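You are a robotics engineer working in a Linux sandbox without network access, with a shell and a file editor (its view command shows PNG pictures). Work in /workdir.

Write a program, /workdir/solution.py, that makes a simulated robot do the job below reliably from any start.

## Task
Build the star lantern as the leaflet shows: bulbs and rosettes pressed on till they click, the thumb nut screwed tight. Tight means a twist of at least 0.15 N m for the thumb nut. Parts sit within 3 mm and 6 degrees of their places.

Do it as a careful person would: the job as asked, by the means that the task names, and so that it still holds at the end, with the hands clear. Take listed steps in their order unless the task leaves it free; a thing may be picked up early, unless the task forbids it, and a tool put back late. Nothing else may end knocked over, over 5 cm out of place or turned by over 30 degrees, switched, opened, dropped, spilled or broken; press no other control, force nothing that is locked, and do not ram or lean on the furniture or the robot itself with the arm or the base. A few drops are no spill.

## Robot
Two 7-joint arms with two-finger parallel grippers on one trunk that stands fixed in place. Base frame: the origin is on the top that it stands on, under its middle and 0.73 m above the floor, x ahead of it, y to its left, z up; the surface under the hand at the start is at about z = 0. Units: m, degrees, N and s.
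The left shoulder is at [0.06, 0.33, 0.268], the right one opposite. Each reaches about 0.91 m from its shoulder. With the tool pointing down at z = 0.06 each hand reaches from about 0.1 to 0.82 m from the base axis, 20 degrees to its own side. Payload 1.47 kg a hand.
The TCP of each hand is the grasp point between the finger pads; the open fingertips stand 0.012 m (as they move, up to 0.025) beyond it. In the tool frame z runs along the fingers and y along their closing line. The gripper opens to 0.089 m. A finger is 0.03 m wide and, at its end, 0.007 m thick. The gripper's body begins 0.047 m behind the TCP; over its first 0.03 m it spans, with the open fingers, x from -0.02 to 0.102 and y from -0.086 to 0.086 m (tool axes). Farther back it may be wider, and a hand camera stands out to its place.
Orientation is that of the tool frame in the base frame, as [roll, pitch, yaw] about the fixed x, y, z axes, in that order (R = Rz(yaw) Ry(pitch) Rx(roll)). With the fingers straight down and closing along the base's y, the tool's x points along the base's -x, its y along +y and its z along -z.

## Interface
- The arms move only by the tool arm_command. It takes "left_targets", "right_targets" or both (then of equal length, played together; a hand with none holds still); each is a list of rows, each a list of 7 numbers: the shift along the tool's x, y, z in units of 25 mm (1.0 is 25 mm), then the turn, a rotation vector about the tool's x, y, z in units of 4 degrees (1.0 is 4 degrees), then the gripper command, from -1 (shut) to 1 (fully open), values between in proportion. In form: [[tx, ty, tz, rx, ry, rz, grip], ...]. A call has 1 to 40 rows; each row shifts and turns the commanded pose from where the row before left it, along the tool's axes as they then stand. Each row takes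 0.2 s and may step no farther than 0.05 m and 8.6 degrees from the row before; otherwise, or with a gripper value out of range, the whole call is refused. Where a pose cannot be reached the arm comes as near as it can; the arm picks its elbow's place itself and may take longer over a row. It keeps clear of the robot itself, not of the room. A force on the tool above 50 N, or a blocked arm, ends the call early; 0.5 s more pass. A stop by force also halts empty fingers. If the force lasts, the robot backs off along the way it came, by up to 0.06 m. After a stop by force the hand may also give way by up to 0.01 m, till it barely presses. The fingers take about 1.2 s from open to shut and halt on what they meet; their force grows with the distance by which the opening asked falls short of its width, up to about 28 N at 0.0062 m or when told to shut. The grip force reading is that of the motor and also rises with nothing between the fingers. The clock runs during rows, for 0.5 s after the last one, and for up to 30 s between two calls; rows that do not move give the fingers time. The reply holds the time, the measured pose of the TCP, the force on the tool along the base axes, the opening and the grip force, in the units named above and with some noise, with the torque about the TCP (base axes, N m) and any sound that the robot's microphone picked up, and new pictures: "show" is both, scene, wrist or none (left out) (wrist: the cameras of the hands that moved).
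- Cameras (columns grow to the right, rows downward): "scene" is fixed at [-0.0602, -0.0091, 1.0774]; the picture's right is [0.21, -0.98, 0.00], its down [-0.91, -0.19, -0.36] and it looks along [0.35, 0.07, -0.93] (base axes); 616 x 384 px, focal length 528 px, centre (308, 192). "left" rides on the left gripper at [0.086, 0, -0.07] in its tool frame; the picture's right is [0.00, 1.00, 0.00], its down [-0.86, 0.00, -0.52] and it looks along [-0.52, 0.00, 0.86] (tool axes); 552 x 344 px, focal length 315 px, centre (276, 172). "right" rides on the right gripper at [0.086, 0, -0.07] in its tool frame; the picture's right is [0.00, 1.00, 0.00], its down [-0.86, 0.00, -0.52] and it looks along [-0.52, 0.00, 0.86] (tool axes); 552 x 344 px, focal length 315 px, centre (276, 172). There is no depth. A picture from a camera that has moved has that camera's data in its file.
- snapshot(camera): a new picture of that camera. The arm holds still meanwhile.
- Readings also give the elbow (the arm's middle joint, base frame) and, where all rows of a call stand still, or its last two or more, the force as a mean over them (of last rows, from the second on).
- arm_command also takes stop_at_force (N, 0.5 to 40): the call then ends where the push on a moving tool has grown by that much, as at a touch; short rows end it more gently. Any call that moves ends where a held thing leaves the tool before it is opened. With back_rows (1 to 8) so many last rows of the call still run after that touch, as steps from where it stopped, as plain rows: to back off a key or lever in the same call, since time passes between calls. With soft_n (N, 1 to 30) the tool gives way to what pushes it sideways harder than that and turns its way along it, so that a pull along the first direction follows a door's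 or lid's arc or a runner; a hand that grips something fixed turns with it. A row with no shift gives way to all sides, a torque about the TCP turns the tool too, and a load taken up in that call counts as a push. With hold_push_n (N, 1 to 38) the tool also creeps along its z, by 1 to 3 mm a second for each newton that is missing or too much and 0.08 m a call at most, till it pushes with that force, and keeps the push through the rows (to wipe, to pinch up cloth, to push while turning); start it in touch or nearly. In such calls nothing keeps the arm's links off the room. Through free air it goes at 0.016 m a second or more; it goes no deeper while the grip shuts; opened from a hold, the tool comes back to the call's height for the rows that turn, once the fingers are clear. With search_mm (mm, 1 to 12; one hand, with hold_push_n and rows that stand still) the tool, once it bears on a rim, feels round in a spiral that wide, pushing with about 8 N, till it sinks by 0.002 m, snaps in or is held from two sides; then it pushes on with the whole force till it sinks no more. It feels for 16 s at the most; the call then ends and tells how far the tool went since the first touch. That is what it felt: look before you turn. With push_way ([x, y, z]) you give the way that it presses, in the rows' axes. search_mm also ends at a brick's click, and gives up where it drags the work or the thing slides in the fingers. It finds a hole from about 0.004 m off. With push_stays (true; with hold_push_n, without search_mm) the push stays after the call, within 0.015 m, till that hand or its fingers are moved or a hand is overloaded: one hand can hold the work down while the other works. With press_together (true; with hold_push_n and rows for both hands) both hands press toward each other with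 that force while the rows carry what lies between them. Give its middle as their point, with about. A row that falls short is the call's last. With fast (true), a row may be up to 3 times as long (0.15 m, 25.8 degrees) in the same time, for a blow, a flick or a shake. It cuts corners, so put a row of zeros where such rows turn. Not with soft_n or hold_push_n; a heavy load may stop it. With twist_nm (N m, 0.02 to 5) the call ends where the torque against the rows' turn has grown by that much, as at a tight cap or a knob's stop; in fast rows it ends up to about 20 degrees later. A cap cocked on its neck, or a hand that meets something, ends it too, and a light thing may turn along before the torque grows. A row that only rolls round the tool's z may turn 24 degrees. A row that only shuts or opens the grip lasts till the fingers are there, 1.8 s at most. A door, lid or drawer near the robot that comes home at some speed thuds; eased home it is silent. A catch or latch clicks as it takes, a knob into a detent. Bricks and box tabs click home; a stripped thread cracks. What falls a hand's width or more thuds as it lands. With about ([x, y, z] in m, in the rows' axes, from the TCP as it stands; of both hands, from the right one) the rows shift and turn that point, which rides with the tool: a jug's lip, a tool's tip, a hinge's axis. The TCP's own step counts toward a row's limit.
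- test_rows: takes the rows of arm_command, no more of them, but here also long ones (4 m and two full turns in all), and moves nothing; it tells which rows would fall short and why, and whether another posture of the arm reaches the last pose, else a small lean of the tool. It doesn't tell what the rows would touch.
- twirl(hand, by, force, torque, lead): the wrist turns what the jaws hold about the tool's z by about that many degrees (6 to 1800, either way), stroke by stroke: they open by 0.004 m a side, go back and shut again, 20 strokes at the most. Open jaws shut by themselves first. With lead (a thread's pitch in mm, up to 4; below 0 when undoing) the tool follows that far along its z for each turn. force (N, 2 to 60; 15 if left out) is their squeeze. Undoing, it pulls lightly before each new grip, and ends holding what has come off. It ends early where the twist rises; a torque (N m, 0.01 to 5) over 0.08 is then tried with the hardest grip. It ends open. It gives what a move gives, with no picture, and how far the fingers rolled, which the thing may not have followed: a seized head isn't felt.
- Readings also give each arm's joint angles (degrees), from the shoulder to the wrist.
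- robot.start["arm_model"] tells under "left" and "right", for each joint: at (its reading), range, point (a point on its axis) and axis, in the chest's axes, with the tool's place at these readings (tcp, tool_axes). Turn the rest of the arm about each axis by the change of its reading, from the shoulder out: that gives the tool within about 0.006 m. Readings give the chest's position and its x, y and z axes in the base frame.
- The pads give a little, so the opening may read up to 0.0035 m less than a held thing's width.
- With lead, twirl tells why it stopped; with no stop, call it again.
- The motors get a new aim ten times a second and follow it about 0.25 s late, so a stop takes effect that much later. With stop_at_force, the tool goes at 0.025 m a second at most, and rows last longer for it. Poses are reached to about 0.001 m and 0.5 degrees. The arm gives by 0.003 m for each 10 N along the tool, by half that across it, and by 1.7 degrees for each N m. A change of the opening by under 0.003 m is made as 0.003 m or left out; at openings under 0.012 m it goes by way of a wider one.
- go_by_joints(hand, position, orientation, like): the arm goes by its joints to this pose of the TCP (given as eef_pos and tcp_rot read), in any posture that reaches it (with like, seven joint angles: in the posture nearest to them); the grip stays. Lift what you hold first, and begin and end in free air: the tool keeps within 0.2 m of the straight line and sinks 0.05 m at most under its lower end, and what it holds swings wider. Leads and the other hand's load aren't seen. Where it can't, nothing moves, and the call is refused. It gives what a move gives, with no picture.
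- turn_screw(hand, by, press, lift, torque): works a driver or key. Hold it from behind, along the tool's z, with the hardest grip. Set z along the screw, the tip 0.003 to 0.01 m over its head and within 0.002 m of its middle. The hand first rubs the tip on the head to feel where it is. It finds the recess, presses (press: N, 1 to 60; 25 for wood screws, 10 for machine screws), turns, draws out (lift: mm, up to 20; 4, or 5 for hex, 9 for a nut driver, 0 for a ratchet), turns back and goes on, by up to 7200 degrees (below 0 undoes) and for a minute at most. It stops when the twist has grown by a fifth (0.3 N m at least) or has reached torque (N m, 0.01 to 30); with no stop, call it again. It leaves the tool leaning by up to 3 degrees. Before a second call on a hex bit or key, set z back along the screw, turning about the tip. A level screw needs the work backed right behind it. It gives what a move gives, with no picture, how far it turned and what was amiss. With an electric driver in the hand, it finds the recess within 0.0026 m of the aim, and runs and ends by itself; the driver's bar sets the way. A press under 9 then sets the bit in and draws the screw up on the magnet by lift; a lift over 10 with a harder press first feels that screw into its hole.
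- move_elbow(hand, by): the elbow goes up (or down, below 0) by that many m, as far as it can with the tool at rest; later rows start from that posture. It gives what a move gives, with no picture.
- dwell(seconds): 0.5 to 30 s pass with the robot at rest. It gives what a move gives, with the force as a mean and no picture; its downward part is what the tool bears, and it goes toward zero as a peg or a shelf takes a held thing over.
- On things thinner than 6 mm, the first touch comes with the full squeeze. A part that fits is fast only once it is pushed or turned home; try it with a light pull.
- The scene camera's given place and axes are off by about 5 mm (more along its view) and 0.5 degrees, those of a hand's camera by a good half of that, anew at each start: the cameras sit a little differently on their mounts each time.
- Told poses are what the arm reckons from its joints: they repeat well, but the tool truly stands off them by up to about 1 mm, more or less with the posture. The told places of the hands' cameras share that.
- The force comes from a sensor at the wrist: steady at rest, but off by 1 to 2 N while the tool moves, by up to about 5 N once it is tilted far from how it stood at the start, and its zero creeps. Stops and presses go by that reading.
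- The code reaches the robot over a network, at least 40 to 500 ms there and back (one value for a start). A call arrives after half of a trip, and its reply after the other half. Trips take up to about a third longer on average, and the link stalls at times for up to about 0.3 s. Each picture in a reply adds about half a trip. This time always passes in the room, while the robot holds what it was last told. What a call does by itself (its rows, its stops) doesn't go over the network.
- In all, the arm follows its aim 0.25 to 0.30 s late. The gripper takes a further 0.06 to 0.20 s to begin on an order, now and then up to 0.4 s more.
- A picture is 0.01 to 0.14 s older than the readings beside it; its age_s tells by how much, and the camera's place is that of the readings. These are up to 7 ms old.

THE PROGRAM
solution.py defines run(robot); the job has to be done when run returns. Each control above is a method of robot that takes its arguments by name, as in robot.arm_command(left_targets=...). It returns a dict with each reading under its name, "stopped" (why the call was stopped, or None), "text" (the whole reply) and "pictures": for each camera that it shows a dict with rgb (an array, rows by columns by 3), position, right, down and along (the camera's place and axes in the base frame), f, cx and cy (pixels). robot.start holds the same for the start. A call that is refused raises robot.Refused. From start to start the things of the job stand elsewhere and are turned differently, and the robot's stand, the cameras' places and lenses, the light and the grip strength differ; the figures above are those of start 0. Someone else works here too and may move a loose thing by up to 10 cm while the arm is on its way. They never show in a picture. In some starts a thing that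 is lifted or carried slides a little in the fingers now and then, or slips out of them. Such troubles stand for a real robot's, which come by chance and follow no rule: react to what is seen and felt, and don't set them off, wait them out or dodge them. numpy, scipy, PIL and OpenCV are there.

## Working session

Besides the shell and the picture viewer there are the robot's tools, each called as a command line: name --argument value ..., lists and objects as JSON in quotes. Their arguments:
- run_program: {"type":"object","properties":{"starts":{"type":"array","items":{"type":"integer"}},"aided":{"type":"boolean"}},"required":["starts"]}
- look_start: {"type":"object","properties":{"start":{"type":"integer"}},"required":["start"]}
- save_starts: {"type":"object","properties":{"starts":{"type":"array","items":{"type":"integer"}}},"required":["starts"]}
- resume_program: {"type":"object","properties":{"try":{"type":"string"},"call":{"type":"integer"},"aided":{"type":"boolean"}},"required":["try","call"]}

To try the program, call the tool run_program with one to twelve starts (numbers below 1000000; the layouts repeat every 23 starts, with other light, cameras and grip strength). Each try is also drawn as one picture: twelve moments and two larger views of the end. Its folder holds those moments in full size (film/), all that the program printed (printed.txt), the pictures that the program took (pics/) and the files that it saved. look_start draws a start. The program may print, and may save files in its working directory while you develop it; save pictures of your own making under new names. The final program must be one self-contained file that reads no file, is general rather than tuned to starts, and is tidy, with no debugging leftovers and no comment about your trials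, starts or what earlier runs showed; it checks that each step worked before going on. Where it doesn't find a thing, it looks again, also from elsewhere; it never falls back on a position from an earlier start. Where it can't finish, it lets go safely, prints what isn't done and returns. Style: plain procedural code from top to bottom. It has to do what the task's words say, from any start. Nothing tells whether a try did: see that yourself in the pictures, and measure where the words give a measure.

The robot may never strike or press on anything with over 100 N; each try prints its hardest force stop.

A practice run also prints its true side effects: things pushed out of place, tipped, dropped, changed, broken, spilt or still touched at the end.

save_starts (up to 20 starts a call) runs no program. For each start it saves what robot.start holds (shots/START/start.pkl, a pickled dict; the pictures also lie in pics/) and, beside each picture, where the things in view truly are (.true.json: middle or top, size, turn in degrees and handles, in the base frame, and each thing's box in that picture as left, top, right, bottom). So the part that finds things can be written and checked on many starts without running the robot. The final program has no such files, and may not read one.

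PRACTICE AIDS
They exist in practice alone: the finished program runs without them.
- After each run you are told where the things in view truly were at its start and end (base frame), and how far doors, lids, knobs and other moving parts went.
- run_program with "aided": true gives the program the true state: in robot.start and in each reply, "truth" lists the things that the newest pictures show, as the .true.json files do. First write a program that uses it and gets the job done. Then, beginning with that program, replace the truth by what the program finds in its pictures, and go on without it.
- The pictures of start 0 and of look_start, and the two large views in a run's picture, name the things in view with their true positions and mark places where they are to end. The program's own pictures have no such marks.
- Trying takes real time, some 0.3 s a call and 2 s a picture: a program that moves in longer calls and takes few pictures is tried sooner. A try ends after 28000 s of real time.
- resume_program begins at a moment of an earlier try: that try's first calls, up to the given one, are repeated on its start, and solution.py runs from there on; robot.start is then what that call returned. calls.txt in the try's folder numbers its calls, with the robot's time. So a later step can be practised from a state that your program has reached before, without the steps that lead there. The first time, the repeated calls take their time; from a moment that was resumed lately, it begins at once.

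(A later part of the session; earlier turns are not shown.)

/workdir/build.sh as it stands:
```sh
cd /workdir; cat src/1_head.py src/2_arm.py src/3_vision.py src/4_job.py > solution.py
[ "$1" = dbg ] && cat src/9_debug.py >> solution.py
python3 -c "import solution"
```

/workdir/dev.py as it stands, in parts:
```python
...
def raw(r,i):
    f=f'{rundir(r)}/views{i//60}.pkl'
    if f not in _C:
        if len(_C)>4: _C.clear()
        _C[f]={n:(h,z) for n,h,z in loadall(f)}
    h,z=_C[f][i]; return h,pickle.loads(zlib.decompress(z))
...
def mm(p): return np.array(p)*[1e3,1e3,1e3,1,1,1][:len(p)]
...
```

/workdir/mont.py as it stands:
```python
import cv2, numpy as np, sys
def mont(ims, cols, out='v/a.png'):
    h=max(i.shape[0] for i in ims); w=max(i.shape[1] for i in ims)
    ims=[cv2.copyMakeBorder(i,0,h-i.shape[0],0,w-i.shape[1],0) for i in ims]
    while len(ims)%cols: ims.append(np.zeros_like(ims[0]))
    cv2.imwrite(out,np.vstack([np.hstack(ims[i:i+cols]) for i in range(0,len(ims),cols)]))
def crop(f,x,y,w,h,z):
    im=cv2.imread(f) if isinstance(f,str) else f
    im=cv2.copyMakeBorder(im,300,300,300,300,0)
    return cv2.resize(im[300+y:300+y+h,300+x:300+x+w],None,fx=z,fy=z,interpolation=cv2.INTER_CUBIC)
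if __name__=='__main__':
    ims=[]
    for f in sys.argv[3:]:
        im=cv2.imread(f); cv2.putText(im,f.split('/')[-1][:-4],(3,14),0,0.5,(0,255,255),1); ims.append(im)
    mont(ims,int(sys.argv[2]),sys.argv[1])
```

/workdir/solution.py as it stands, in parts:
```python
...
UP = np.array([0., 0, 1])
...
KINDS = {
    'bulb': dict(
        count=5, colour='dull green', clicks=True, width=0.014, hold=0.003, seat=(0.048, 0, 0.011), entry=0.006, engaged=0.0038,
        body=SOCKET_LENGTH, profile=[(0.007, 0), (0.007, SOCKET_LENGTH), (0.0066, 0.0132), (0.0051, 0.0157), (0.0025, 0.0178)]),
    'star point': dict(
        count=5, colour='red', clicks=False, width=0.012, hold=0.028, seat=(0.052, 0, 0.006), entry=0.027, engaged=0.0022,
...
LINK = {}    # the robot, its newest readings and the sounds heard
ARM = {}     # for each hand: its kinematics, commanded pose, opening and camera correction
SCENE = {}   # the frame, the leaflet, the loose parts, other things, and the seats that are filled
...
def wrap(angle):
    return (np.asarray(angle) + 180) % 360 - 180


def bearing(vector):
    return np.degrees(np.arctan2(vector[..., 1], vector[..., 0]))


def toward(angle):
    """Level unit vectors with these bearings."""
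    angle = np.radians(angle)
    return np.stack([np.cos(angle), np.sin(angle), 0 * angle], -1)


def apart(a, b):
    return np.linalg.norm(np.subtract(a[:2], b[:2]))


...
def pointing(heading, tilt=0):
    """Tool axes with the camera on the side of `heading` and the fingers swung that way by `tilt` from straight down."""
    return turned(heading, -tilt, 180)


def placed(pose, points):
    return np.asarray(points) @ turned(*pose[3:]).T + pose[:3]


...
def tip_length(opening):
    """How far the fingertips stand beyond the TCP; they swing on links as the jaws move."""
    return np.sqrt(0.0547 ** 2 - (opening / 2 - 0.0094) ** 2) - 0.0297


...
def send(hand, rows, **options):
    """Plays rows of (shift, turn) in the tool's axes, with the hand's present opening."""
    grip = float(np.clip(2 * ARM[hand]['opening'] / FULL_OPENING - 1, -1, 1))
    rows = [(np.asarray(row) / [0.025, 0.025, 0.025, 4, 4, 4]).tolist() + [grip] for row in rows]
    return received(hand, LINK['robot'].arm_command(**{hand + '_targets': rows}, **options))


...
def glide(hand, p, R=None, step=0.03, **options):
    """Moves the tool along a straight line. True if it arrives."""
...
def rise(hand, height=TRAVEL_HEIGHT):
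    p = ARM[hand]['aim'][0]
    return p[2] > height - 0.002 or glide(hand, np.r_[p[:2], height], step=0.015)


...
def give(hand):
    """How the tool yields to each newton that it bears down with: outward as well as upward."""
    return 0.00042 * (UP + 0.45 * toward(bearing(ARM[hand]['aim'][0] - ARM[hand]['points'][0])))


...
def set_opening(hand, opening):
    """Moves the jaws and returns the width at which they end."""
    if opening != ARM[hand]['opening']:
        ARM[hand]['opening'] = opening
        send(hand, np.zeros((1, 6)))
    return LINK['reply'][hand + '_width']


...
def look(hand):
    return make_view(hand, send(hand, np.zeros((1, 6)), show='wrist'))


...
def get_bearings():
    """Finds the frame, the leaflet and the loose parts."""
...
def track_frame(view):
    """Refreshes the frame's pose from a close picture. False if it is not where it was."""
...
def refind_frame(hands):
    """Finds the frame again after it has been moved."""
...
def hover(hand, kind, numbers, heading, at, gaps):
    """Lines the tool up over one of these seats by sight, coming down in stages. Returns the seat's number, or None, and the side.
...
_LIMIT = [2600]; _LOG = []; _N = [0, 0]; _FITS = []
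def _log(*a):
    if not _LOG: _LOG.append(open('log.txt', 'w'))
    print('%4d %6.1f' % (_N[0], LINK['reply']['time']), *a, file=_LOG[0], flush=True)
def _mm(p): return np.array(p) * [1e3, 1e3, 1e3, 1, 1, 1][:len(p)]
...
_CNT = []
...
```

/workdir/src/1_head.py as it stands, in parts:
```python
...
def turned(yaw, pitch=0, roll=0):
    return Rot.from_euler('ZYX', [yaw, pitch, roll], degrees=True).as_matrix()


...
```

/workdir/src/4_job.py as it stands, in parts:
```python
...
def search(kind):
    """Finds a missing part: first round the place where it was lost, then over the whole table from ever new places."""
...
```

```bash
cd /workdir && cat > ex12.py <<'EOF'

import random as _rnd
_LIMIT[0] = 2300
KINDS['stud']=dict(count=1,colour='none',width=.014,seat=(0,0,0.058))
def refresh(hand):
    _CNT.clear()
    R=ARM[hand]['aim'][1]
    glide(hand,np.r_[ARM[hand]['aim'][0][:2],0.13],pointing(bearing(R[:,0])))
    if track_frame(look(hand)): return True
    rise(hand); refind_frame([hand])
    if SCENE['frame'][2]>0.004: raise KeyError('tilted')
    hover(hand,'stud',[0],0,0.06*UP,[0.012])
    return False
def set_frame(hand,target,lift):
    f=SCENE['frame'].copy(); h=bearing(ARM[hand]['aim'][1][:,0]); z=0.028+tip_length(0.009)
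    d=float(wrap(5*(target[3]-f[3]))/5)
    set_opening(hand,0.025)
    glide(hand,np.r_[f[:2],0.1],pointing(h-d/2))
    glide(hand,np.r_[f[:2],z],step=0.015)
    w=set_opening(hand,0); s=[]
    for p,a in ((np.r_[f[:2],z+lift],h-d/2),(np.r_[target[:2],z+lift],h+d/2),(np.r_[target[:2],z],h+d/2)):
        glide(hand,p,pointing(a),step=0.01); s.append(LINK['reply']['stopped'] and LINK['reply']['stopped'][:90])
    set_opening(hand,0.025); s.append(LINK['reply']['stopped'] and LINK['reply']['stopped'][:90])
    glide(hand,np.r_[target[:2],0.13],pointing(h))
    SCENE['frame']=np.r_[target[:2],f[2],f[3]+d,0,0]
    set_opening(hand,0)
    refresh(hand)
    _OUT.append(('set',hand,lift,f,target,SCENE['frame'].copy(),s,w))
    _log('SETF',lift,_mm(SCENE['frame']-target),s,w)
def one(hand,k):
    f0=SCENE['frame'].copy()
    top=(placed(f0,[0,0,0.058]) if k==5 else placed(f0,0.048*toward(72*k)+0.017*UP))+tip_length(0)*UP
    glide(hand,np.r_[top[:2],0.1],step=0.04)
    way=give(hand); p,R=ARM[hand]['aim']
    F=np.array([-40,-25,-12,0,12,12,12,12,22,22,22,22,32,32,32,32,42,42,42,-25,-40])
    P=np.vstack([p,(p+top+40*way)/2,top-F[:,None]*way])
    ARM[hand]['aim']=P[-1],R
    r=send(hand,[np.r_[d@R,0,0,0] for d in np.diff(P,axis=0)])
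    refresh(hand)
    _OUT.append(('press',hand,k,f0,top,SCENE['frame'].copy(),r['stopped'] and r['text'].split('\n')[-1][:110]))
    _log('VAR',k,_OUT[-1][-1],_mm(SCENE['frame']-f0))
_OUT=[]
def build():
    del KINDS['stud']
    get_bearings()
    KINDS['stud']=dict(count=1,colour='none',width=.014,seat=(0,0,0.058))
    home=SCENE['frame'].copy(); _OUT.append(('home',home,SCENE['leaflet']))
    _rnd.seed(repr(home))
    hand=_rnd.choice(['left','left','right'])
    hover(hand,'stud',[0],0,0.06*UP,[0.012]); set_opening(hand,0)
    for i in range(60):
        if i:
            t=home.copy(); t[3]+=_rnd.choice([0,0,12,24,36,-12,-24])
            if _rnd.random()<0.3: t[:3]+=0.02*toward(_rnd.choice([0,90,180,270]))
            set_frame(hand,t,_rnd.choice([0,0.005]))
        for k in (3,0,1,2,4,5):
            f=SCENE['frame'].copy()
            one(hand,k)
            _pk.dump(_OUT,open('out.pkl','wb'))
            if apart(f,SCENE['frame'])>0.02: break
EOF
bash build.sh dbg; cat ex12.py >> solution.py; python3 -c "import solution"
```

```text
(no output)
```

run_program --starts '[15,18,20,6,21,13,19,16]'

```text
start 15: the program ran to its end; ended at 840 s after 492 calls; force stops 1, the hardest at 396 N; side effects: none; picture: runs/025_start15/film.png
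truly, at the start (base frame, m): lantern frame middle [0.388, 0.003, 0.029], turned -97.0 degrees; star point middle [0.337, -0.406, 0.019], turned -88.0 degrees; star point middle [0.522, -0.33, 0.019], turned 31.0 degrees; star point middle [0.238, -0.3, 0.019], turned -159.0 degrees; star point middle [0.355, -0.185, 0.019], turned 18.0 degrees; star point middle [0.227, -0.168, 0.019], turned -78.0 degrees; centre disc middle [0.107, -0.222, 0.006], turned -171.0 degrees; plug-in bulb middle [0.28, 0.193, 0.007], turned 137.0 degrees; rosette middle [0.354, 0.166, 0.009], turned 171.0 degrees; plug-in bulb middle [0.483, 0.32, 0.007], turned -92.0 degrees; rosette middle [0.431, 0.232, 0.009], turned -10.0 degrees; plug-in bulb middle [0.295, 0.238, 0.007], turned 61.0 degrees; rosette middle [0.143, 0.245, 0.009], turned -160.0 degrees; plug-in bulb middle [0.515, 0.27, 0.007], turned -100.0 degrees; rosette middle [0.532, 0.348, 0.009], turned -1.0 degrees; plug-in bulb middle [0.195, 0.348, 0.007], turned 115.0 degrees
truly, at the end (base frame, m): lantern frame middle [0.455, 0.031, 0.05], turned -126.0 degrees; star point middle [0.337, -0.406, 0.019], turned -88.0 degrees; star point middle [0.522, -0.33, 0.019], turned 31.0 degrees; star point middle [0.238, -0.3, 0.019], turned -159.0 degrees; star point middle [0.355, -0.185, 0.019], turned 18.0 degrees; star point middle [0.227, -0.168, 0.019], turned -78.0 degrees; centre disc middle [0.107, -0.222, 0.006], turned -171.0 degrees; plug-in bulb middle [0.28, 0.193, 0.007], turned 137.0 degrees; rosette middle [0.354, 0.166, 0.009], turned 171.0 degrees; plug-in bulb middle [0.483, 0.32, 0.007], turned -92.0 degrees; rosette middle [0.431, 0.232, 0.009], turned -10.0 degrees; plug-in bulb middle [0.295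, 0.238, 0.007], turned 61.0 degrees; rosette middle [0.143, 0.245, 0.009], turned -160.0 degrees; plug-in bulb middle [0.515, 0.27, 0.007], turned -100.0 degrees; rosette middle [0.532, 0.348, 0.009], turned -1.0 degrees; plug-in bulb middle [0.195, 0.348, 0.007], turned 115.0 degrees
KeyError: 'tilted'
filled 0 cpu 14

start 18: the program ran to its end; ended at 2233 s after 1216 calls; force stops 2, the hardest at 559 N; side effects: none; picture: runs/025_start18/film.png
truly, at the start (base frame, m): lantern frame middle [0.369, -0.054, 0.029], turned -94.0 degrees; star point middle [0.491, -0.403, 0.019], turned -158.0 degrees; star point middle [0.249, -0.288, 0.019], turned 91.0 degrees; star point middle [0.149, -0.219, 0.019], turned 52.0 degrees; star point middle [0.369, -0.269, 0.019], turned -23.0 degrees; star point middle [0.351, -0.442, 0.019], turned -176.0 degrees; centre disc middle [0.194, -0.385, 0.006], turned 20.0 degrees; plug-in bulb middle [0.066, 0.177, 0.007], turned -179.0 degrees; rosette middle [0.274, 0.314, 0.009], turned -171.0 degrees; plug-in bulb middle [0.316, 0.118, 0.007], turned -40.0 degrees; rosette middle [0.253, 0.172, 0.009], turned -56.0 degrees; plug-in bulb middle [0.364, 0.13, 0.007], turned -61.0 degrees; rosette middle [0.441, 0.107, 0.009], turned 20.0 degrees; plug-in bulb middle [0.357, 0.34, 0.007], turned -11.0 degrees; rosette middle [0.148, -0.032, 0.009], turned 173.0 degrees; rosette middle [0.397, 0.209, 0.009], turned -93.0 degrees
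truly, at the end (base frame, m): lantern frame middle [0.188, 0.083, 0.038], turned -103.0 degrees; star point middle [0.491, -0.403, 0.019], turned -158.0 degrees; star point middle [0.249, -0.288, 0.019], turned 91.0 degrees; star point middle [0.149, -0.219, 0.019], turned 52.0 degrees; star point middle [0.369, -0.269, 0.019], turned -23.0 degrees; star point middle [0.351, -0.442, 0.019], turned -176.0 degrees; centre disc middle [0.194, -0.385, 0.006], turned 20.0 degrees; plug-in bulb middle [0.066, 0.177, 0.007], turned -179.0 degrees; rosette middle [0.274, 0.314, 0.009], turned -171.0 degrees; plug-in bulb middle [0.272, 0.239, 0.008], turned -81.0 degrees; rosette middle [0.242, 0.189, 0.009], turned -52.0 degrees; plug-in bulb middle [0.364, 0.13, 0.007], turned -61.0 degrees; rosette middle [0.441, 0.107, 0.009], turned 20.0 degrees; rosette middle [0.061, -0.022, 0.009], turned -104.0 degrees; plug-in bulb middle [0.352, 0.328, 0.007], turned 49.0 degrees; rosette middle [0.397, 0.209, 0.009], turned -93.0 degrees
KeyError: 'tilted'
filled 0 cpu 22

start 20: the program ran to its end; ended at 1221 s after 645 calls; force stops 1, the hardest at 1073 N; side effects: none; picture: runs/025_start20/film.png
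truly, at the start (base frame, m): lantern frame middle [0.361, 0.013, 0.029], turned -83.0 degrees; star point middle [0.165, -0.103, 0.019], turned 19.0 degrees; star point middle [0.391, -0.363, 0.019], turned -164.0 degrees; star point middle [0.24, -0.404, 0.019], turned -69.0 degrees; star point middle [0.32, -0.262, 0.019], turned -149.0 degrees; star point middle [0.043, -0.119, 0.019], turned -102.0 degrees; centre disc middle [0.626, -0.219, 0.006], turned -176.0 degrees; plug-in bulb middle [0.372, 0.335, 0.007], turned 163.0 degrees; rosette middle [0.119, 0.05, 0.009], turned -58.0 degrees; plug-in bulb middle [0.49, 0.36, 0.007], turned 52.0 degrees; rosette middle [0.283, 0.166, 0.009], turned -106.0 degrees; plug-in bulb middle [0.157, -0.026, 0.007], turned -38.0 degrees; rosette middle [0.343, 0.281, 0.009], turned 98.0 degrees; plug-in bulb middle [0.223, 0.358, 0.007], turned -169.0 degrees; rosette middle [0.149, 0.198, 0.009], turned -56.0 degrees; plug-in bulb middle [0.323, 0.351, 0.007], turned -125.0 degrees
truly, at the end (base frame, m): lantern frame middle [0.492, 0.134, 0.097], turned -32.0 degrees; star point middle [0.165, -0.103, 0.019], turned 19.0 degrees; star point middle [0.391, -0.363, 0.019], turned -164.0 degrees; star point middle [0.24, -0.404, 0.019], turned -69.0 degrees; star point middle [0.32, -0.262, 0.019], turned -149.0 degrees; star point middle [0.043, -0.119, 0.019], turned -102.0 degrees; centre disc middle [0.626, -0.219, 0.006], turned -176.0 degrees; plug-in bulb middle [0.372, 0.335, 0.007], turned 163.0 degrees; rosette middle [0.119, 0.05, 0.009], turned -58.0 degrees; plug-in bulb middle [0.49, 0.36, 0.007], turned 52.0 degrees; rosette middle [0.283, 0.166, 0.009], turned -106.0 degrees; plug-in bulb middle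 [0.157, -0.026, 0.007], turned -38.0 degrees; rosette middle [0.343, 0.281, 0.009], turned 98.0 degrees; plug-in bulb middle [0.223, 0.358, 0.007], turned -169.0 degrees; rosette middle [0.149, 0.198, 0.009], turned -56.0 degrees; plug-in bulb middle [0.323, 0.351, 0.007], turned -125.0 degrees
KeyError: 'tilted'
filled 0 cpu 16

start 6: the program ran to its end; ended at 648 s after 369 calls; force stops 1, the hardest at 1267 N; side effects: none; picture: runs/025_start6/film.png
truly, at the start (base frame, m): lantern frame middle [0.356, 0.003, 0.029], turned -91.0 degrees; star point middle [0.257, -0.187, 0.019], turned -178.0 degrees; star point middle [0.371, -0.451, 0.019], turned -12.0 degrees; star point middle [0.181, -0.387, 0.019], turned -143.0 degrees; star point middle [0.419, -0.219, 0.019], turned -124.0 degrees; star point middle [0.594, -0.292, 0.019], turned -75.0 degrees; centre disc middle [0.306, -0.286, 0.006], turned -91.0 degrees; plug-in bulb middle [0.211, 0.098, 0.007], turned -95.0 degrees; rosette middle [0.426, 0.155, 0.009], turned -109.0 degrees; rosette middle [0.196, 0.147, 0.009], turned 6.0 degrees; plug-in bulb middle [0.538, 0.292, 0.007], turned -11.0 degrees; rosette middle [0.409, 0.31, 0.009], turned 55.0 degrees; plug-in bulb middle [0.286, 0.18, 0.007], turned 92.0 degrees; rosette middle [0.57, 0.342, 0.009], turned -169.0 degrees; plug-in bulb middle [0.155, 0.082, 0.007], turned -7.0 degrees; rosette middle [0.3, 0.385, 0.009], turned -92.0 degrees
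truly, at the end (base frame, m): lantern frame middle [0.415, 0.08, 0.04], turned -25.0 degrees; star point middle [0.257, -0.187, 0.019], turned -178.0 degrees; star point middle [0.371, -0.451, 0.019], turned -12.0 degrees; star point middle [0.181, -0.387, 0.019], turned -143.0 degrees; star point middle [0.419, -0.219, 0.019], turned -124.0 degrees; star point middle [0.594, -0.292, 0.019], turned -75.0 degrees; centre disc middle [0.306, -0.286, 0.006], turned -91.0 degrees; plug-in bulb middle [0.211, 0.098, 0.007], turned -95.0 degrees; rosette middle [0.387, 0.153, 0.009], turned -104.0 degrees; plug-in bulb middle [0.183, 0.285, 0.007], turned 112.0 degrees; rosette middle [0.196, 0.147, 0.009], turned 6.0 degrees; plug-in bulb middle [0.538, 0.292, 0.007], turned -11.0 degrees; rosette middle [0.409, 0.31, 0.009], turned 55.0 degrees; plug-in bulb middle [0.286, 0.18, 0.007], turned 92.0 degrees; plug-in bulb middle [0.155, 0.082, 0.007], turned -7.0 degrees; rosette middle [0.3, 0.385, 0.009], turned -92.0 degrees
KeyError: 'tilted'
filled 0 cpu 12

start 21: the program ran to its end; ended at 2301 s after 1377 calls; force stops 2, the hardest at 306 N; side effects: star frame is still touched; picture: runs/025_start21/film.png
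truly, at the start (base frame, m): lantern frame middle [0.376, -0.009, 0.029], turned -96.0 degrees; star point middle [0.128, 0.157, 0.019], turned -162.0 degrees; star point middle [0.138, 0.029, 0.019], turned -147.0 degrees; star point middle [0.345, -0.206, 0.019], turned -34.0 degrees; star point middle [0.342, -0.345, 0.019], turned -25.0 degrees; star point middle [0.112, -0.189, 0.019], turned -140.0 degrees; centre disc middle [0.474, -0.314, 0.006], turned -27.0 degrees; plug-in bulb middle [0.225, 0.206, 0.007], turned -93.0 degrees; rosette middle [0.3, 0.353, 0.009], turned -145.0 degrees; plug-in bulb middle [0.18, 0.313, 0.007], turned 82.0 degrees; rosette middle [0.307, 0.255, 0.009], turned -115.0 degrees; plug-in bulb middle [0.244, -0.226, 0.007], turned 65.0 degrees; rosette middle [0.425, 0.225, 0.009], turned 64.0 degrees; plug-in bulb middle [0.389, 0.161, 0.007], turned 119.0 degrees; rosette middle [0.295, 0.184, 0.009], turned -33.0 degrees; plug-in bulb middle [0.253, 0.256, 0.007], turned -9.0 degrees
truly, at the end (base frame, m): lantern frame middle [0.371, -0.003, 0.035], turned -38.0 degrees; star point middle [0.128, 0.157, 0.019], turned -162.0 degrees; star point middle [0.011, 0.14, 0.019], turned -36.0 degrees; star point middle [0.345, -0.206, 0.019], turned -34.0 degrees; star point middle [0.342, -0.345, 0.019], turned -25.0 degrees; star point middle [0.112, -0.189, 0.019], turned -140.0 degrees; plug-in bulb middle [0.225, 0.206, 0.007], turned -93.0 degrees; rosette middle [0.3, 0.353, 0.009], turned -145.0 degrees; rosette middle [0.307, 0.255, 0.009], turned -115.0 degrees; plug-in bulb middle [0.244, -0.226, 0.007], turned 65.0 degrees; rosette middle [0.425, 0.225, 0.009], turned 64.0 degrees; plug-in bulb middle [0.389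, 0.161, 0.007], turned 119.0 degrees; rosette middle [0.294, 0.197, 0.009], turned -34.0 degrees; plug-in bulb middle [0.253, 0.256, 0.007], turned -9.0 degrees; rosette middle [0.439, 0.288, 0.009], turned -164.0 degrees; thumb nut middle [0.439, -0.234, 0.012], turned -61.0 degrees
KeyError: 'too long'
filled 0 cpu 26

start 13: the program ran to its end; ended at 463 s after 232 calls; force stops 0; side effects: none; picture: runs/025_start13/film.png
truly, at the start (base frame, m): lantern frame middle [0.355, -0.006, 0.029], turned -85.0 degrees; star point middle [0.637, -0.257, 0.019], turned -118.0 degrees; star point middle [0.32, -0.465, 0.019], turned 166.0 degrees; star point middle [0.464, -0.356, 0.019], turned 128.0 degrees; star point middle [0.434, -0.195, 0.019], turned -22.0 degrees; star point middle [0.331, -0.371, 0.019], turned -7.0 degrees; centre disc middle [0.166, -0.376, 0.006], turned -153.0 degrees; plug-in bulb middle [0.261, 0.192, 0.007], turned -36.0 degrees; plug-in bulb middle [0.236, -0.176, 0.007], turned -61.0 degrees; rosette middle [0.351, 0.229, 0.009], turned -144.0 degrees; plug-in bulb middle [0.274, 0.33, 0.007], turned -5.0 degrees; plug-in bulb middle [0.297, 0.143, 0.007], turned -106.0 degrees; rosette middle [0.183, 0.044, 0.009], turned 13.0 degrees; plug-in bulb middle [0.428, 0.267, 0.007], turned 175.0 degrees; rosette middle [0.429, 0.184, 0.009], turned -88.0 degrees; thumb nut middle [0.168, -0.111, 0.012], turned 133.0 degrees
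truly, at the end (base frame, m): lantern frame middle [0.425, 0.096, 0.038], turned -129.0 degrees; star point middle [0.637, -0.257, 0.019], turned -118.0 degrees; star point middle [0.32, -0.465, 0.019], turned 166.0 degrees; star point middle [0.464, -0.356, 0.019], turned 128.0 degrees; star point middle [0.434, -0.195, 0.019], turned -22.0 degrees; star point middle [0.331, -0.371, 0.019], turned -7.0 degrees; centre disc middle [0.166, -0.376, 0.006], turned -153.0 degrees; plug-in bulb middle [0.261, 0.192, 0.007], turned -36.0 degrees; rosette middle [0.146, -0.019, 0.009], turned 1.0 degrees; plug-in bulb middle [0.236, -0.176, 0.007], turned -61.0 degrees; rosette middle [0.351, 0.229, 0.009], turned -144.0 degrees; plug-in bulb middle [0.274, 0.33, 0.007], turned -5.0 degrees; plug-in bulb middle [0.297, 0.143, 0.007], turned -106.0 degrees; rosette middle [0.183, 0.044, 0.009], turned 13.0 degrees; rosette middle [0.426, 0.191, 0.009], turned -90.0 degrees; thumb nut middle [0.168, -0.111, 0.012], turned 133.0 degrees
KeyError: 'tilted'
filled 0 cpu 9

start 19: the program ran to its end; ended at 2302 s after 1330 calls; force stops 1, the hardest at 51 N; side effects: none; picture: runs/025_start19/film.png
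truly, at the start (base frame, m): lantern frame middle [0.349, -0.024, 0.029], turned -96.0 degrees; star point middle [0.227, -0.231, 0.019], turned -17.0 degrees; star point middle [0.441, -0.362, 0.019], turned 75.0 degrees; star point middle [0.292, -0.418, 0.019], turned 72.0 degrees; star point middle [0.365, -0.193, 0.019], turned 162.0 degrees; star point middle [0.152, -0.115, 0.019], turned -101.0 degrees; centre disc middle [-0.005, -0.236, 0.006], turned 143.0 degrees; plug-in bulb middle [0.333, 0.2, 0.007], turned -111.0 degrees; rosette middle [0.413, 0.347, 0.009], turned -94.0 degrees; plug-in bulb middle [0.396, 0.271, 0.007], turned -60.0 degrees; rosette middle [0.125, -0.011, 0.009], turned 43.0 degrees; plug-in bulb middle [0.287, 0.167, 0.007], turned -110.0 degrees; rosette middle [0.296, 0.345, 0.009], turned 61.0 degrees; plug-in bulb middle [0.347, 0.318, 0.007], turned 112.0 degrees; rosette middle [0.431, 0.131, 0.009], turned 66.0 degrees; plug-in bulb middle [0.166, 0.146, 0.007], turned -146.0 degrees
truly, at the end (base frame, m): lantern frame middle [0.333, -0.008, 0.029], turned 126.0 degrees; star point middle [0.227, -0.231, 0.019], turned -17.0 degrees; star point middle [0.292, -0.418, 0.019], turned 72.0 degrees; star point middle [0.365, -0.193, 0.019], turned 162.0 degrees; star point middle [0.152, -0.115, 0.019], turned -101.0 degrees; centre disc middle [-0.005, -0.236, 0.006], turned 143.0 degrees; plug-in bulb middle [0.333, 0.2, 0.007], turned -111.0 degrees; rosette middle [0.413, 0.347, 0.009], turned -94.0 degrees; plug-in bulb middle [0.396, 0.271, 0.007], turned -60.0 degrees; rosette middle [0.125, -0.011, 0.009], turned 43.0 degrees; plug-in bulb middle [0.287, 0.167, 0.007], turned -110.0 degrees; rosette middle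 [0.296, 0.345, 0.009], turned 61.0 degrees; plug-in bulb middle [0.347, 0.318, 0.007], turned 112.0 degrees; rosette middle [0.431, 0.131, 0.009], turned 66.0 degrees; plug-in bulb middle [0.166, 0.146, 0.007], turned -146.0 degrees; rosette middle [0.096, 0.218, 0.009], turned -167.0 degrees
KeyError: 'too long'
filled 0 cpu 26

start 16: the program ran to its end; ended at 2300 s after 1356 calls; force stops 0; side effects: none; picture: runs/025_start16/film.png
truly, at the start (base frame, m): lantern frame middle [0.386, 0.025, 0.029], turned -85.0 degrees; star point middle [0.199, -0.161, 0.019], turned -157.0 degrees; star point middle [0.412, -0.294, 0.019], turned -73.0 degrees; star point middle [0.675, -0.266, 0.019], turned 9.0 degrees; star point middle [0.371, -0.172, 0.019], turned -155.0 degrees; centre disc middle [0.45, -0.403, 0.006], turned -110.0 degrees; plug-in bulb middle [0.413, 0.194, 0.007], turned 138.0 degrees; rosette middle [0.305, 0.359, 0.009], turned -141.0 degrees; plug-in bulb middle [0.349, 0.418, 0.007], turned -171.0 degrees; rosette middle [0.15, 0.275, 0.009], turned 35.0 degrees; plug-in bulb middle [0.151, -0.044, 0.007], turned 100.0 degrees; rosette middle [0.21, 0.172, 0.009], turned 97.0 degrees; plug-in bulb middle [0.48, 0.207, 0.007], turned 28.0 degrees; rosette middle [0.405, 0.311, 0.009], turned 76.0 degrees; plug-in bulb middle [0.324, 0.173, 0.007], turned 148.0 degrees; rosette middle [0.516, 0.382, 0.009], turned 111.0 degrees
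truly, at the end (base frame, m): lantern frame middle [0.399, 0.034, 0.029], turned -5.0 degrees; star point middle [0.199, -0.161, 0.019], turned -157.0 degrees; star point middle [0.412, -0.294, 0.019], turned -73.0 degrees; star point middle [0.675, -0.266, 0.019], turned 9.0 degrees; star point middle [0.371, -0.172, 0.019], turned -155.0 degrees; star point middle [0.179, -0.314, 0.019], turned -175.0 degrees; centre disc middle [0.45, -0.403, 0.006], turned -110.0 degrees; plug-in bulb middle [0.407, 0.431, 0.009], turned 122.0 degrees; rosette middle [0.305, 0.359, 0.009], turned -141.0 degrees; rosette middle [0.15, 0.275, 0.009], turned 35.0 degrees; rosette middle [0.21, 0.172, 0.009], turned 97.0 degrees; plug-in bulb middle [0.516, 0.204, 0.007], turned 106.0 degrees; plug-in bulb middle [0.234, 0.181, 0.007], turned -165.0 degrees; thumb nut middle [0.214, 0.013, 0.012], turned 39.0 degrees; lantern leaflet middle [0.632, 0.07, 0.133], turned -87.0 degrees; lower pole middle [0.317, 0.563, 0.042], turned -87.0 degrees
KeyError: 'too long'
filled 0 cpu 26
```

```bash
cd /workdir && cat > t46.py <<'EOF'
from dev import *
import re,collections
P=[];S=[]
for d in sorted(glob.glob('runs/'+sys.argv[1]+'*')):
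    O=pickle.load(open(d+'/out.pkl','rb')); home,leaf=O[0][1:]
    print(d,'home',mm(home)[[0,1,3]],'leaf yaw %.1f'%leaf[3],len(O))
    for i,o in enumerate(O[1:]):
        if o[0]=='press':
            _,hand,k,f0,top,f1,st=o
            rel=(f0[:3]-home[:3])@turned(leaf[3])*1e3; dy=float(wrap(5*(f0[3]-leaf[3]))/5)
            mv=(f1[:3]-f0[:3])@turned(leaf[3])*1e3
            e=dict(run=d[9:],i=i,hand=hand[0],k=k,rel=rel[:2],dy=dy,yaw=float(wrap(f0[3]-leaf[3])),dir=float(wrap(f0[3]+72*k-leaf[3])),mv=np.linalg.norm(mv[:2]),mdir=bearing(mv),rot=float(wrap(5*(f1[3]-f0[3]))/5),st=st and re.findall(r'row (\d+).* at (\d+)',st))
            P.append(e)
            if e['mv']>3 or st: print('   ',i,hand[0],'k',k,'rel',e['rel'],'yaw %.0f dir %.0f -> mv %.0f dir %.0f rot %.0f'%(e['yaw'],e['dir'],e['mv'],e['mdir'],e['rot']),e['st'])
        else:
            _,hand,lift,f,t,f1,s,w=o; S.append(o)
            if apart(t,f1)>0.004 or any(s): print('   ',i,'SET',lift,mm(f-home)[[0,1,3]],mm(t-home)[[0,1,3]],'off',mm(f1-t)[[0,1,3]],[x and x[-12:] for x in s])
print(len(P),len(S))
pickle.dump(P,open('v/P.pkl','wb'))
EOF
python3 t46.py 025; for s in 15 18 20 6 13; do tail -22 runs/025_start$s/log.txt | grep -E "arm_c|VAR|SETF" | cut -c1-200 | head -0; grep -E "VAR|SETF|passed" runs/025_start$s/log.txt | tail -2 | cut -c1-220; done
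```

```text
runs/025_start13 home [346.4  -6.4   5.4] leaf yaw 6.0 28
runs/025_start15 home [378.8   4.3 352.3] leaf yaw -6.0 77
runs/025_start16 home [377.7  24.4   5.7] leaf yaw 3.8 231
    27 SET 0 [-0.  -0.2 51.2] [ 0.  0. 36.] off [ 0.2 -4.4 -6.6] [None, None, None, None]
    118 SET 0.005 [ -0.1  -0.3 -14.8] [ 0. 20. 24.] off [ -33.5   28.1 -104.9] [None, None, None, None]
    125 SET 0 [-33.3  48.2 -81. ] [ 0.  0. 12.] off [ -5.   17.5 -98.1] [None, None, None, None]
    195 SET 0 [ -3.3   1.8 -84.4] [  0.   0. -12.] off [ -6.    1.7 -72.3] [None, None, None, None]
runs/025_start18 home [360.6 -53.3 355.4] leaf yaw -4.5 219
    62 SET 0 [-1.1 -1.1 59.9] [  0.   0. -24.] off [ 3.8 -1.6 74.1] [None, None, None, None]
    138 r k 5 rel [-0.3 -0.3] yaw 60 dir 60 -> mv 144 dir 148 rot -3 None
runs/025_start19 home [340.3 -22.5 354.3] leaf yaw -3.8 235
    88 r k 4 rel [ 0.6 -0.1] yaw -117 dir 171 -> mv 50 dir 171 rot 7 [('4', '51')]
    145 SET 0 [ -2.2  -1.  -84.1] [  0.   0. -24.] off [ -3.8  -3.  -60.1] [None, None, None, None]
runs/025_start20 home [353.1  12.8   6.2] leaf yaw 5.2 102
    6 SET 0.005 [ 0.  -0.2 -0. ] [  0.   0. -12.] off [-34.6   7.3   8.2] [None, None, None, None]
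runs/025_start21 home [366.9  -8.  354.5] leaf yaw -6.0 239
    41 SET 0 [ -1.1  -2.  -47.9] [ 0.  0. 36.] off [ -3.   -3.6 -83.9] [None, None, None, None]
    139 SET 0 [   0.    -1.2 -180.2] [-20.   0.  24.] off [ -29.2   -7.9 -245.7] [None, None, None, None]
    163 r k 1 rel [-0.4 -0.1] yaw 147 dir -141 -> mv 87 dir 41 rot 35 [('16', '280')]
    184 r k 5 rel [-0.  0.] yaw 125 dir 125 -> mv 143 dir 160 rot 15 None
    223 r k 1 rel [  2.  -18.5] yaw 132 dir -156 -> mv 94 dir 43 rot -29 [('7', '306')]
runs/025_start6 home [346.3   1.8 359.2] leaf yaw -1.5 53
1012 164
 483  826.3 SETF 0.005 [ 0.6 -0.1 -0.1  0.   0.   0. ] [None, None, None, None] 0.0095
 485  827.5     . arm_c l [329.7  -9.7  24. ] F [1.7, -0.7, 3.3]  w 0.0   stops so far: 1, the hardest at 396 N | stopped in row 22 (left hand): the force on the tool passed its limit at 396 N (the readings are from afte
1208 2219.6 VAR 3 None [-0.  -0.8 -0.1 -0.   0.   0. ]
1210 2221.1     . arm_c r [395.7 -84.8  26.1] F [0.3, -3.0, -3.5]  w 0.0   head pan, tilt: [-13.1, 64.1] | stops so far: 2, the hardest at 559 N | stopped in row 22 (right hand): the force on the tool passed its limit at
 634 1204.3 VAR 1 None [-0.1 -0.6  0.   0.   0.   0. ]
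 636 1205.7     . arm_c l [316.6  -3.8  29.6] F [-7.4, 4.6, -10.6]  w 0.0   stops so far: 1, the hardest at 1073 N | stopped in row 7 (left hand): the force on the tool passed its limit at 1073 N (the readings are from a
 361  638.3 VAR 1 None [-0.2  0.5  0.1 -0.   0.   0. ]
 363  639.6     . arm_c l [343.2  -8.2  56.3] F [-4.3, 1.7, -4.4]  w 0.0   stops so far: 1, the hardest at 1267 N | stopped in row 7 (left hand): the force on the tool passed its limit at 1267 N (the readings are from af
 211  429.8 VAR 5 None [ 0.2 -0.2 -0.1 -0.   0.   0. ]
 223  446.7 SETF 0.005 [-0.2 -0.9 -1.7  0.1  0.   0. ] [None, None, None, None] 0.01
```

```bash
cd /workdir && cat > t47.py <<'EOF'
from dev import *
import re
end={'13':(425,96),'15':(455,31),'18':(188,83),'20':(492,134),'6':(415,80)}
for s,e in end.items():
    d='runs/025_start'+s
    O=pickle.load(open(d+'/out.pkl','rb')); home,leaf=O[0][1:]
    L=[l for l in open(d+'/log.txt')]
    idx=[i for i,l in enumerate(L) if 'VAR' in l or 'SETF' in l][-1]
    fr=[l for l in L[:idx] if 'fit frame' in l][-1]
    f=np.array(re.search(r'\] \[([^\]]*)\]',fr)[1].split(),float)
    tp=np.array(re.search(r'\[([^\]]*)\]',L[idx+1])[1].split(),float)
    print(s,'frame',(f-mm(home))[[0,1]],'yaw %.0f'%wrap(f[3]-leaf[3]),'press r %.0f dir %.0f'%(apart(tp,f),wrap(bearing(tp[:2]-f[:2])-leaf[3])),'kick dir %.0f'%wrap(bearing(np.array(e)-f[:2])-leaf[3]), re.findall(r'row (\d+).* at (\d+)',L[idx+2]))
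P=pickle.load(open('v/P.pkl','rb'))
import collections
print(sorted(collections.Counter(int(np.floor(e['dir']/10))*10 for e in P if e['k']<5).items()))
print(sorted(collections.Counter(int(np.floor(e['yaw']/20))*20 for e in P if e['k']==5).items()))
for e in P:
    if e['k']<5 and -160<e['dir']<-130 and e['i']<7: print(e)
EOF
python3 t47.py
```

```text
13 frame [-0.2 -0.8] yaw -1 press r 49 dir -144 kick dir 47 []
15 frame [ 0.6 -0.1] yaw -2 press r 47 dir -144 kick dir 26 [('22', '396')]
18 frame [ 0.2 -0.5] yaw -24 press r 47 dir -24 kick dir 146 [('22', '559')]
20 frame [20.  -1.2] yaw 61 press r 48 dir -154 kick dir 41 [('7', '1073')]
6 frame [19.2 -0.6] yaw 62 press r 48 dir -154 kick dir 59 [('7', '1267')]
[(-180, 11), (-170, 27), (-160, 24), (-150, 54), (-140, 19), (-130, 10), (-120, 22), (-110, 12), (-100, 27), (-90, 27), (-80, 46), (-70, 20), (-60, 11), (-50, 24), (-40, 15), (-30, 21), (-20, 28), (-10, 31), (0, 32), (10, 18), (20, 21), (30, 18), (40, 21), (50, 21), (60, 22), (70, 46), (80, 18), (90, 22), (100, 18), (110, 8), (120, 27), (130, 25), (140, 50), (150, 20), (160, 19), (170, 12)]
[(-180, 3), (-160, 3), (-140, 2), (-120, 8), (-100, 16), (-80, 21), (-60, 6), (-40, 11), (-20, 17), (0, 19), (20, 17), (40, 15), (60, 12), (80, 2), (100, 1), (120, 4), (140, 8)]
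{'run': 'start13', 'i': 0, 'hand': 'r', 'k': 3, 'rel': array([-0.1,  0. ]), 'dy': -0.6763793988074951, 'yaw': -0.6763793988074838, 'dir': -144.6763793988075, 'mv': np.float64(0.35897391164956), 'mdir': np.float64(-57.231997303011), 'rot': -0.0070150976476725194, 'st': None}
{'run': 'start15', 'i': 0, 'hand': 'l', 'k': 3, 'rel': array([-0.1, -0.3]), 'dy': -1.7377002770657781, 'yaw': -1.7377002770657555, 'dir': -145.73770027706576, 'mv': np.float64(0.7125869098363292), 'mdir': np.float64(-41.12930508569775), 'rot': -0.0024317732541589976, 'st': None}
{'run': 'start16', 'i': 0, 'hand': 'r', 'k': 3, 'rel': array([-1.1,  0.1]), 'dy': 0.9524543818693246, 'yaw': 0.9524543818693303, 'dir': -143.0475456181307, 'mv': np.float64(0.6686078060784407), 'mdir': np.float64(-65.51694452104013), 'rot': 0.007227141357992651, 'st': None}
{'run': 'start18', 'i': 0, 'hand': 'r', 'k': 3, 'rel': array([0.1, 0.4]), 'dy': -0.5374440987643538, 'yaw': -0.5374440987643538, 'dir': -144.53744409876435, 'mv': np.float64(0.6376979828714722), 'mdir': np.float64(-85.52035518637585), 'rot': -0.016690427273942987, 'st': None}
{'run': 'start19', 'i': 0, 'hand': 'r', 'k': 3, 'rel': array([ 0.1, -0.6]), 'dy': -2.600975336591182, 'yaw': -2.6009753365912047, 'dir': -146.6009753365912, 'mv': np.float64(0.3237482495895243), 'mdir': np.float64(-0.1901923681262452), 'rot': -0.016548476131958978, 'st': None}
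{'run': 'start20', 'i': 0, 'hand': 'l', 'k': 3, 'rel': array([ 0. , -0.1]), 'dy': 0.8784454798542924, 'yaw': 0.8784454798542924, 'dir': -143.1215545201457, 'mv': np.float64(0.339620122568051), 'mdir': np.float64(-71.552305663508), 'rot': 0.025087298528404745, 'st': None}
{'run': 'start21', 'i': 0, 'hand': 'r', 'k': 3, 'rel': array([1.4, 1. ]), 'dy': 0.2757944835311264, 'yaw': 0.27579448353117186, 'dir': -143.72420551646883, 'mv': np.float64(0.5705212800284946), 'mdir': np.float64(-174.45582113778136), 'rot': 0.052297831833243436, 'st': None}
{'run': 'start6', 'i': 0, 'hand': 'l', 'k': 3, 'rel': array([0., 0.]), 'dy': 0.7116585458548343, 'yaw': 0.7116585458547888, 'dir': -143.2883414541452, 'mv': np.float64(0.33273822690516897), 'mdir': np.float64(-175.29647271382535), 'rot': -0.002594063492438181, 'st': None}
```

```bash
cd /workdir
cat > t48.py <<'EOF'
from dev import *
import re
for d in sorted(glob.glob('runs/025*')):
    O=pickle.load(open(d+'/out.pkl','rb')); home,leaf=O[0][1:]
    L=[l for l in open(d+'/log.txt')]
    S=[o for o in O if o[0]=='set']; I=[i for i,l in enumerate(L) if 'SETF' in l]
    out=[]
    for o,i in zip(S,I):
        j=max(k for k in range(i) if 'VAR' in L[k])
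        v=int([re.search(r'view (\d+)',l)[1] for l in L[:j] if ' view ' in l][-1])
        h,x=raw(d[5:],v); hd=x[h+'_tcp_rot'][2]
        _,hand,lift,f,t,f1,s,w=o
        dd=float(wrap(5*(t[3]-f[3]))/5)
        out.append('%s%.0f>%.0f%s'%('L' if lift else 's',(hd+90-dd/2-leaf[3])%180,(hd+90+dd/2-leaf[3])%180,'[**%.0f d%.0f sh%.0f@%.0f]'%(1e3*apart(t,f1),bearing(f1[:2]-t[:2])-leaf[3],1e3*apart(t,f),bearing(t[:2]-f[:2])) if apart(t,f1)>0.003 else ''))
    print(d[9:],' '.join(out))
EOF
python3 t48.py; ls shots | head -40 | tr '\n' ' '; python3 - <<'EOF'
import json,glob
for s in range(23):
    fs=glob.glob(f'/workdir/shots/{s}/pics/*.true.json')+glob.glob(f'/workdir/shots/{s}/*.true.json')
    T={}
    for f in fs:
        j=json.load(open(f)); j=j if isinstance(j,list) else j.get('things',j)
        for t in j: T[t['name']]=t
    print(s,[(k[:9],T[k].get('middle'),T[k].get('turn',T[k].get('turn_deg',T[k].get('turned')))) for k in T if k in('lantern frame','lantern leaflet','lower pole','upper pole') or 'table' in k or 'bench' in k])
EOF
```

```text
start13 L47>59 L65>42 s41>66
start15 L88>88 L76>100 L94>82 L100>76 L70>106 s100>76 s113>96 L104>94 L99>99 L105>93
start16 L16>41 s10>46 s162>7 s7>172[**4 d-91 sh0@78] s170>8 L13>170 L175>7 s1>1 L14>169 s175>7 s177>5 s4>179 s9>173 L17>166 s163>19 s23>45 L13>160[**44 d136 sh20@90] s171>12[**18 d102 sh59@-55] L170>4 L8>165 L177>177 L177>177 L171>3 L15>159 L177>177 L177>177 L159>15[**3 d149 sh2@2] s177>177[**6 d161 sh4@-28] s177>177 s165>9[**3 d-14 sh3@-178] s172>6 s2>168
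start18 L38>51 L32>57 L57>32 L39>50[**4 d163 sh21@3] s54>35 L31>59 L27>63 L51>39 s51>39[**4 d-18 sh2@45] L34>56 s27>63 L47>43 s51>39 L52>38 s57>33 L61>30 L33>57 L45>45 L39>51 L49>64 L69>44 L45>68 s56>56 L68>44 L69>44 L45>69 L68>44 L69>44 L57>57 s36>46 L43>39
start19 L99>75 L94>81 s88>87 L94>81 s69>105 L56>23 s40>40 s22>58 L53>26 L46>34 L33>45 L51>27 L76>100 s76>100 s102>73 L40>54 L47>47 L47>47 L59>35 L41>53 s53>41[**5 d-137 sh2@25] L34>46 L34>46 s34>46 s32>43 s48>28 L40>35 s50>26 s54>22 s42>34 s51>25 L24>51 s56>20
start20 L79>67[**35 d163 sh0@98] s79>59 s55>83 L56>89 L61>85 s91>55 L83>58 L58>82 L58>82 s82>58 L68>79 s56>92 L69>84 L82>70
start21 L72>36 L54>54 L54>54 L48>60 L66>42 s48>60[**5 d-124 sh2@60] s73>48 L73>47 s48>72 s66>56 L69>53 L73>49 s55>67 L76>45 s67>55 L52>70 L73>49 L67>55 L67>55 s67>55[**30 d-159 sh20@177] L55>61 L52>64 s64>52 L68>79 L92>56 s92>56 L66>70 s68>68 s68>68 L62>74 s74>62 L76>60 L69>85 s59>95
start6 L73>109 L73>109 s79>103 s164>135 L154>160 s169>145 s157>153
0 1 10 11 12 13 14 15 16 17 18 19 2 20 21 22 23 24 25 26 27 28 29 3 30 31 32 33 34 35 36 37 38 39 4 5 6 7 8 9 0 [('lantern f', None, None)]
1 [('lantern f', None, None)]
2 [('lantern f', None, None)]
3 [('lantern f', None, None)]
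4 [('lantern f', None, None)]
5 [('lantern f', None, None)]
6 [('lantern f', None, None)]
7 [('lantern f', None, None), ('lantern l', None, None)]
8 [('lantern f', None, None)]
9 [('lantern f', None, None)]
10 [('lantern f', None, None)]
11 [('lantern f', None, None)]
12 [('lantern f', None, None)]
13 [('lantern f', None, None)]
14 [('lantern f', None, None)]
15 [('lantern f', None, None)]
16 [('lantern f', None, None)]
17 [('lantern f', None, None)]
18 [('lantern f', None, None)]
19 [('lantern f', None, None)]
20 [('lantern f', None, None)]
21 [('lantern f', None, None)]
22 [('lantern f', None, None), ('lantern l', None, None)]
```

View /workdir/runs/025_start19/film.png

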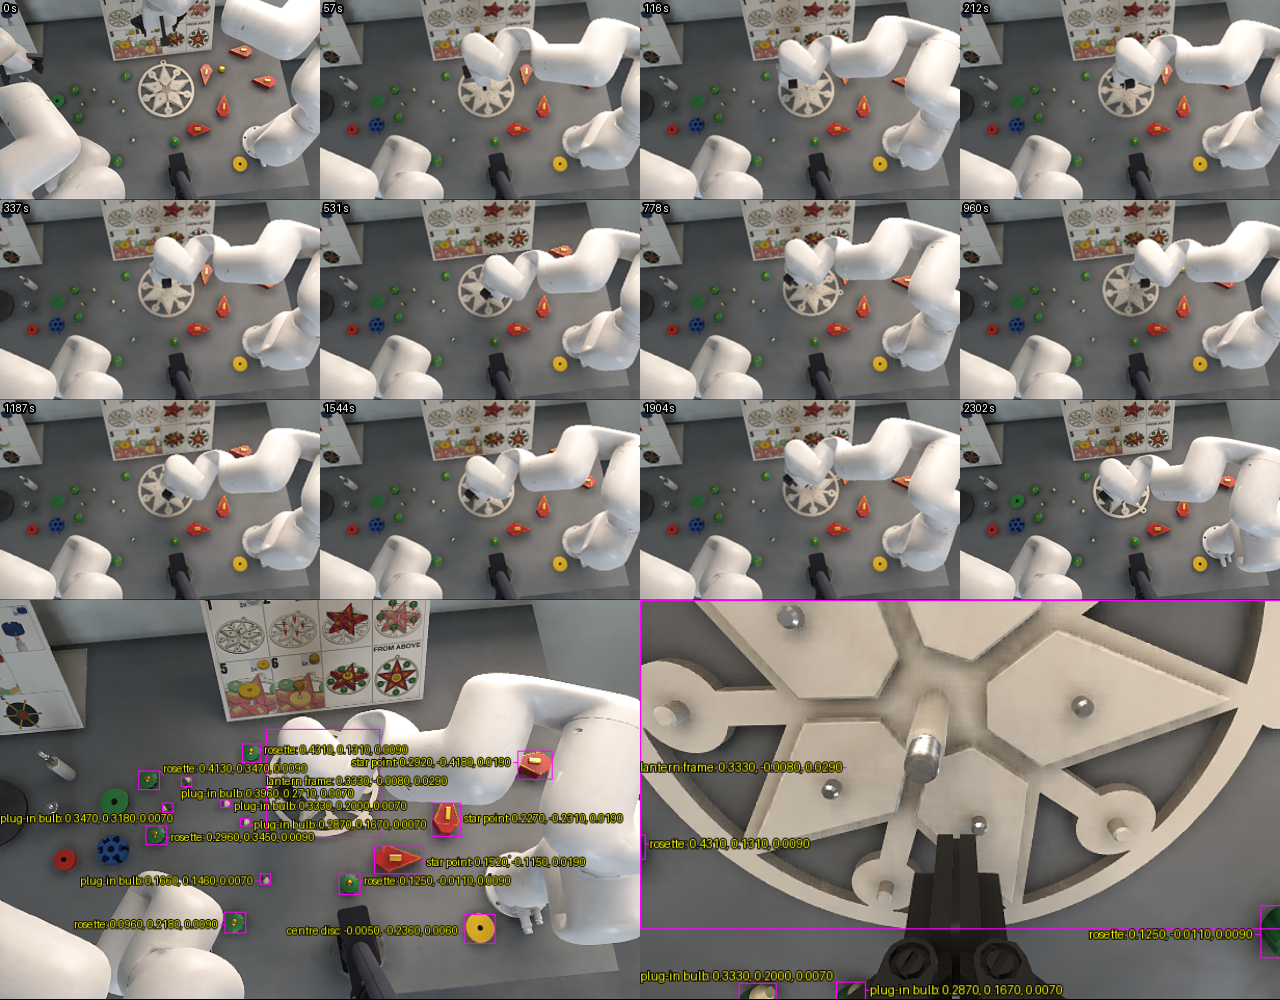

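```bash
cd /workdir && cat > t49.py <<'EOF'
from dev import *
import re
for s in range(23):
    for d in sorted(glob.glob(f'runs/*_start{s}'))[::-1]:
        try: l=[l for l in open(d+'/log.txt') if '  frame [' in l and 'leaflet' in l][0]
        except: continue
        f,lf=[np.array(x.split(),float) for x in re.findall(r'\[([^\]\[]*)\]',l)[:2]]
        print(s,d[5:8],'leaf yaw %.0f'%lf[3],'frame rel',((f-lf)[:3]@turned(lf[3]))[:2],'yaw rel %.1f'%wrap(f[3]-lf[3])); break
    else: print(s,'none')
ims=[cv2.resize(cv2.imread(glob.glob(f'shots/{s}/pics/*scene.png')[0]),None,fx=.4,fy=.4,interpolation=cv2.INTER_AREA) if glob.glob(f'shots/{s}/pics/*scene.png') else cv2.resize(pickle.load(open(f'shots/{s}/start.pkl','rb'))['pictures']['scene']['rgb'][...,::-1],None,fx=.4,fy=.4,interpolation=cv2.INTER_AREA) for s in list(range(23))+[0,0]]
cv2.imwrite('v/a.png',np.vstack([np.hstack(ims[i:i+5]) for i in range(0,25,5)]))
EOF
python3 t49.py
```

```text
0 024 leaf yaw 7 frame rel [-152.2  -18.2] yaw rel -0.9
1 023 leaf yaw 0 frame rel [-224.    58.9] yaw rel -94.6
2 020 leaf yaw 3 frame rel [-156.3  -24.2] yaw rel -1.9
3 017 leaf yaw 3 frame rel [-208.8  -37. ] yaw rel -91.3
4 024 leaf yaw -1 frame rel [-166.3  -50.4] yaw rel 0.4
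5 020 leaf yaw 4 frame rel [-155.9   -5.4] yaw rel -1.2
6 025 leaf yaw -2 frame rel [-160.5  -23. ] yaw rel 0.7
7 024 leaf yaw 2 frame rel [-160.3  -84. ] yaw rel -102.9
8 022 leaf yaw 7 frame rel [-157.8  -45.9] yaw rel -2.7
9 024 leaf yaw 0 frame rel [-155.  -117.7] yaw rel 0.8
10 022 leaf yaw -2 frame rel [-172.8  -49.5] yaw rel 1.5
11 022 leaf yaw 0 frame rel [-154.3  -25.6] yaw rel 0.0
12 024 leaf yaw -4 frame rel [-160.2  -16.6] yaw rel 1.0
13 025 leaf yaw 6 frame rel [-181.5  -14.6] yaw rel -0.6
14 022 leaf yaw -7 frame rel [-151.2   51.2] yaw rel 1.3
15 025 leaf yaw -6 frame rel [-153.3  -24.2] yaw rel -1.7
16 025 leaf yaw 4 frame rel [-160.3  -29.5] yaw rel 1.9
17 024 leaf yaw 2 frame rel [-153.7  -61.6] yaw rel -0.9
18 025 leaf yaw -4 frame rel [-165.3  -27.8] yaw rel -0.1
19 025 leaf yaw -4 frame rel [-155.9    8.5] yaw rel -1.9
20 025 leaf yaw 5 frame rel [-151.1  -49.3] yaw rel 1.0
21 025 leaf yaw -6 frame rel [-167.5  -32.4] yaw rel 0.5
22 024 leaf yaw 3 frame rel [-158.     4.3] yaw rel 0.9
```

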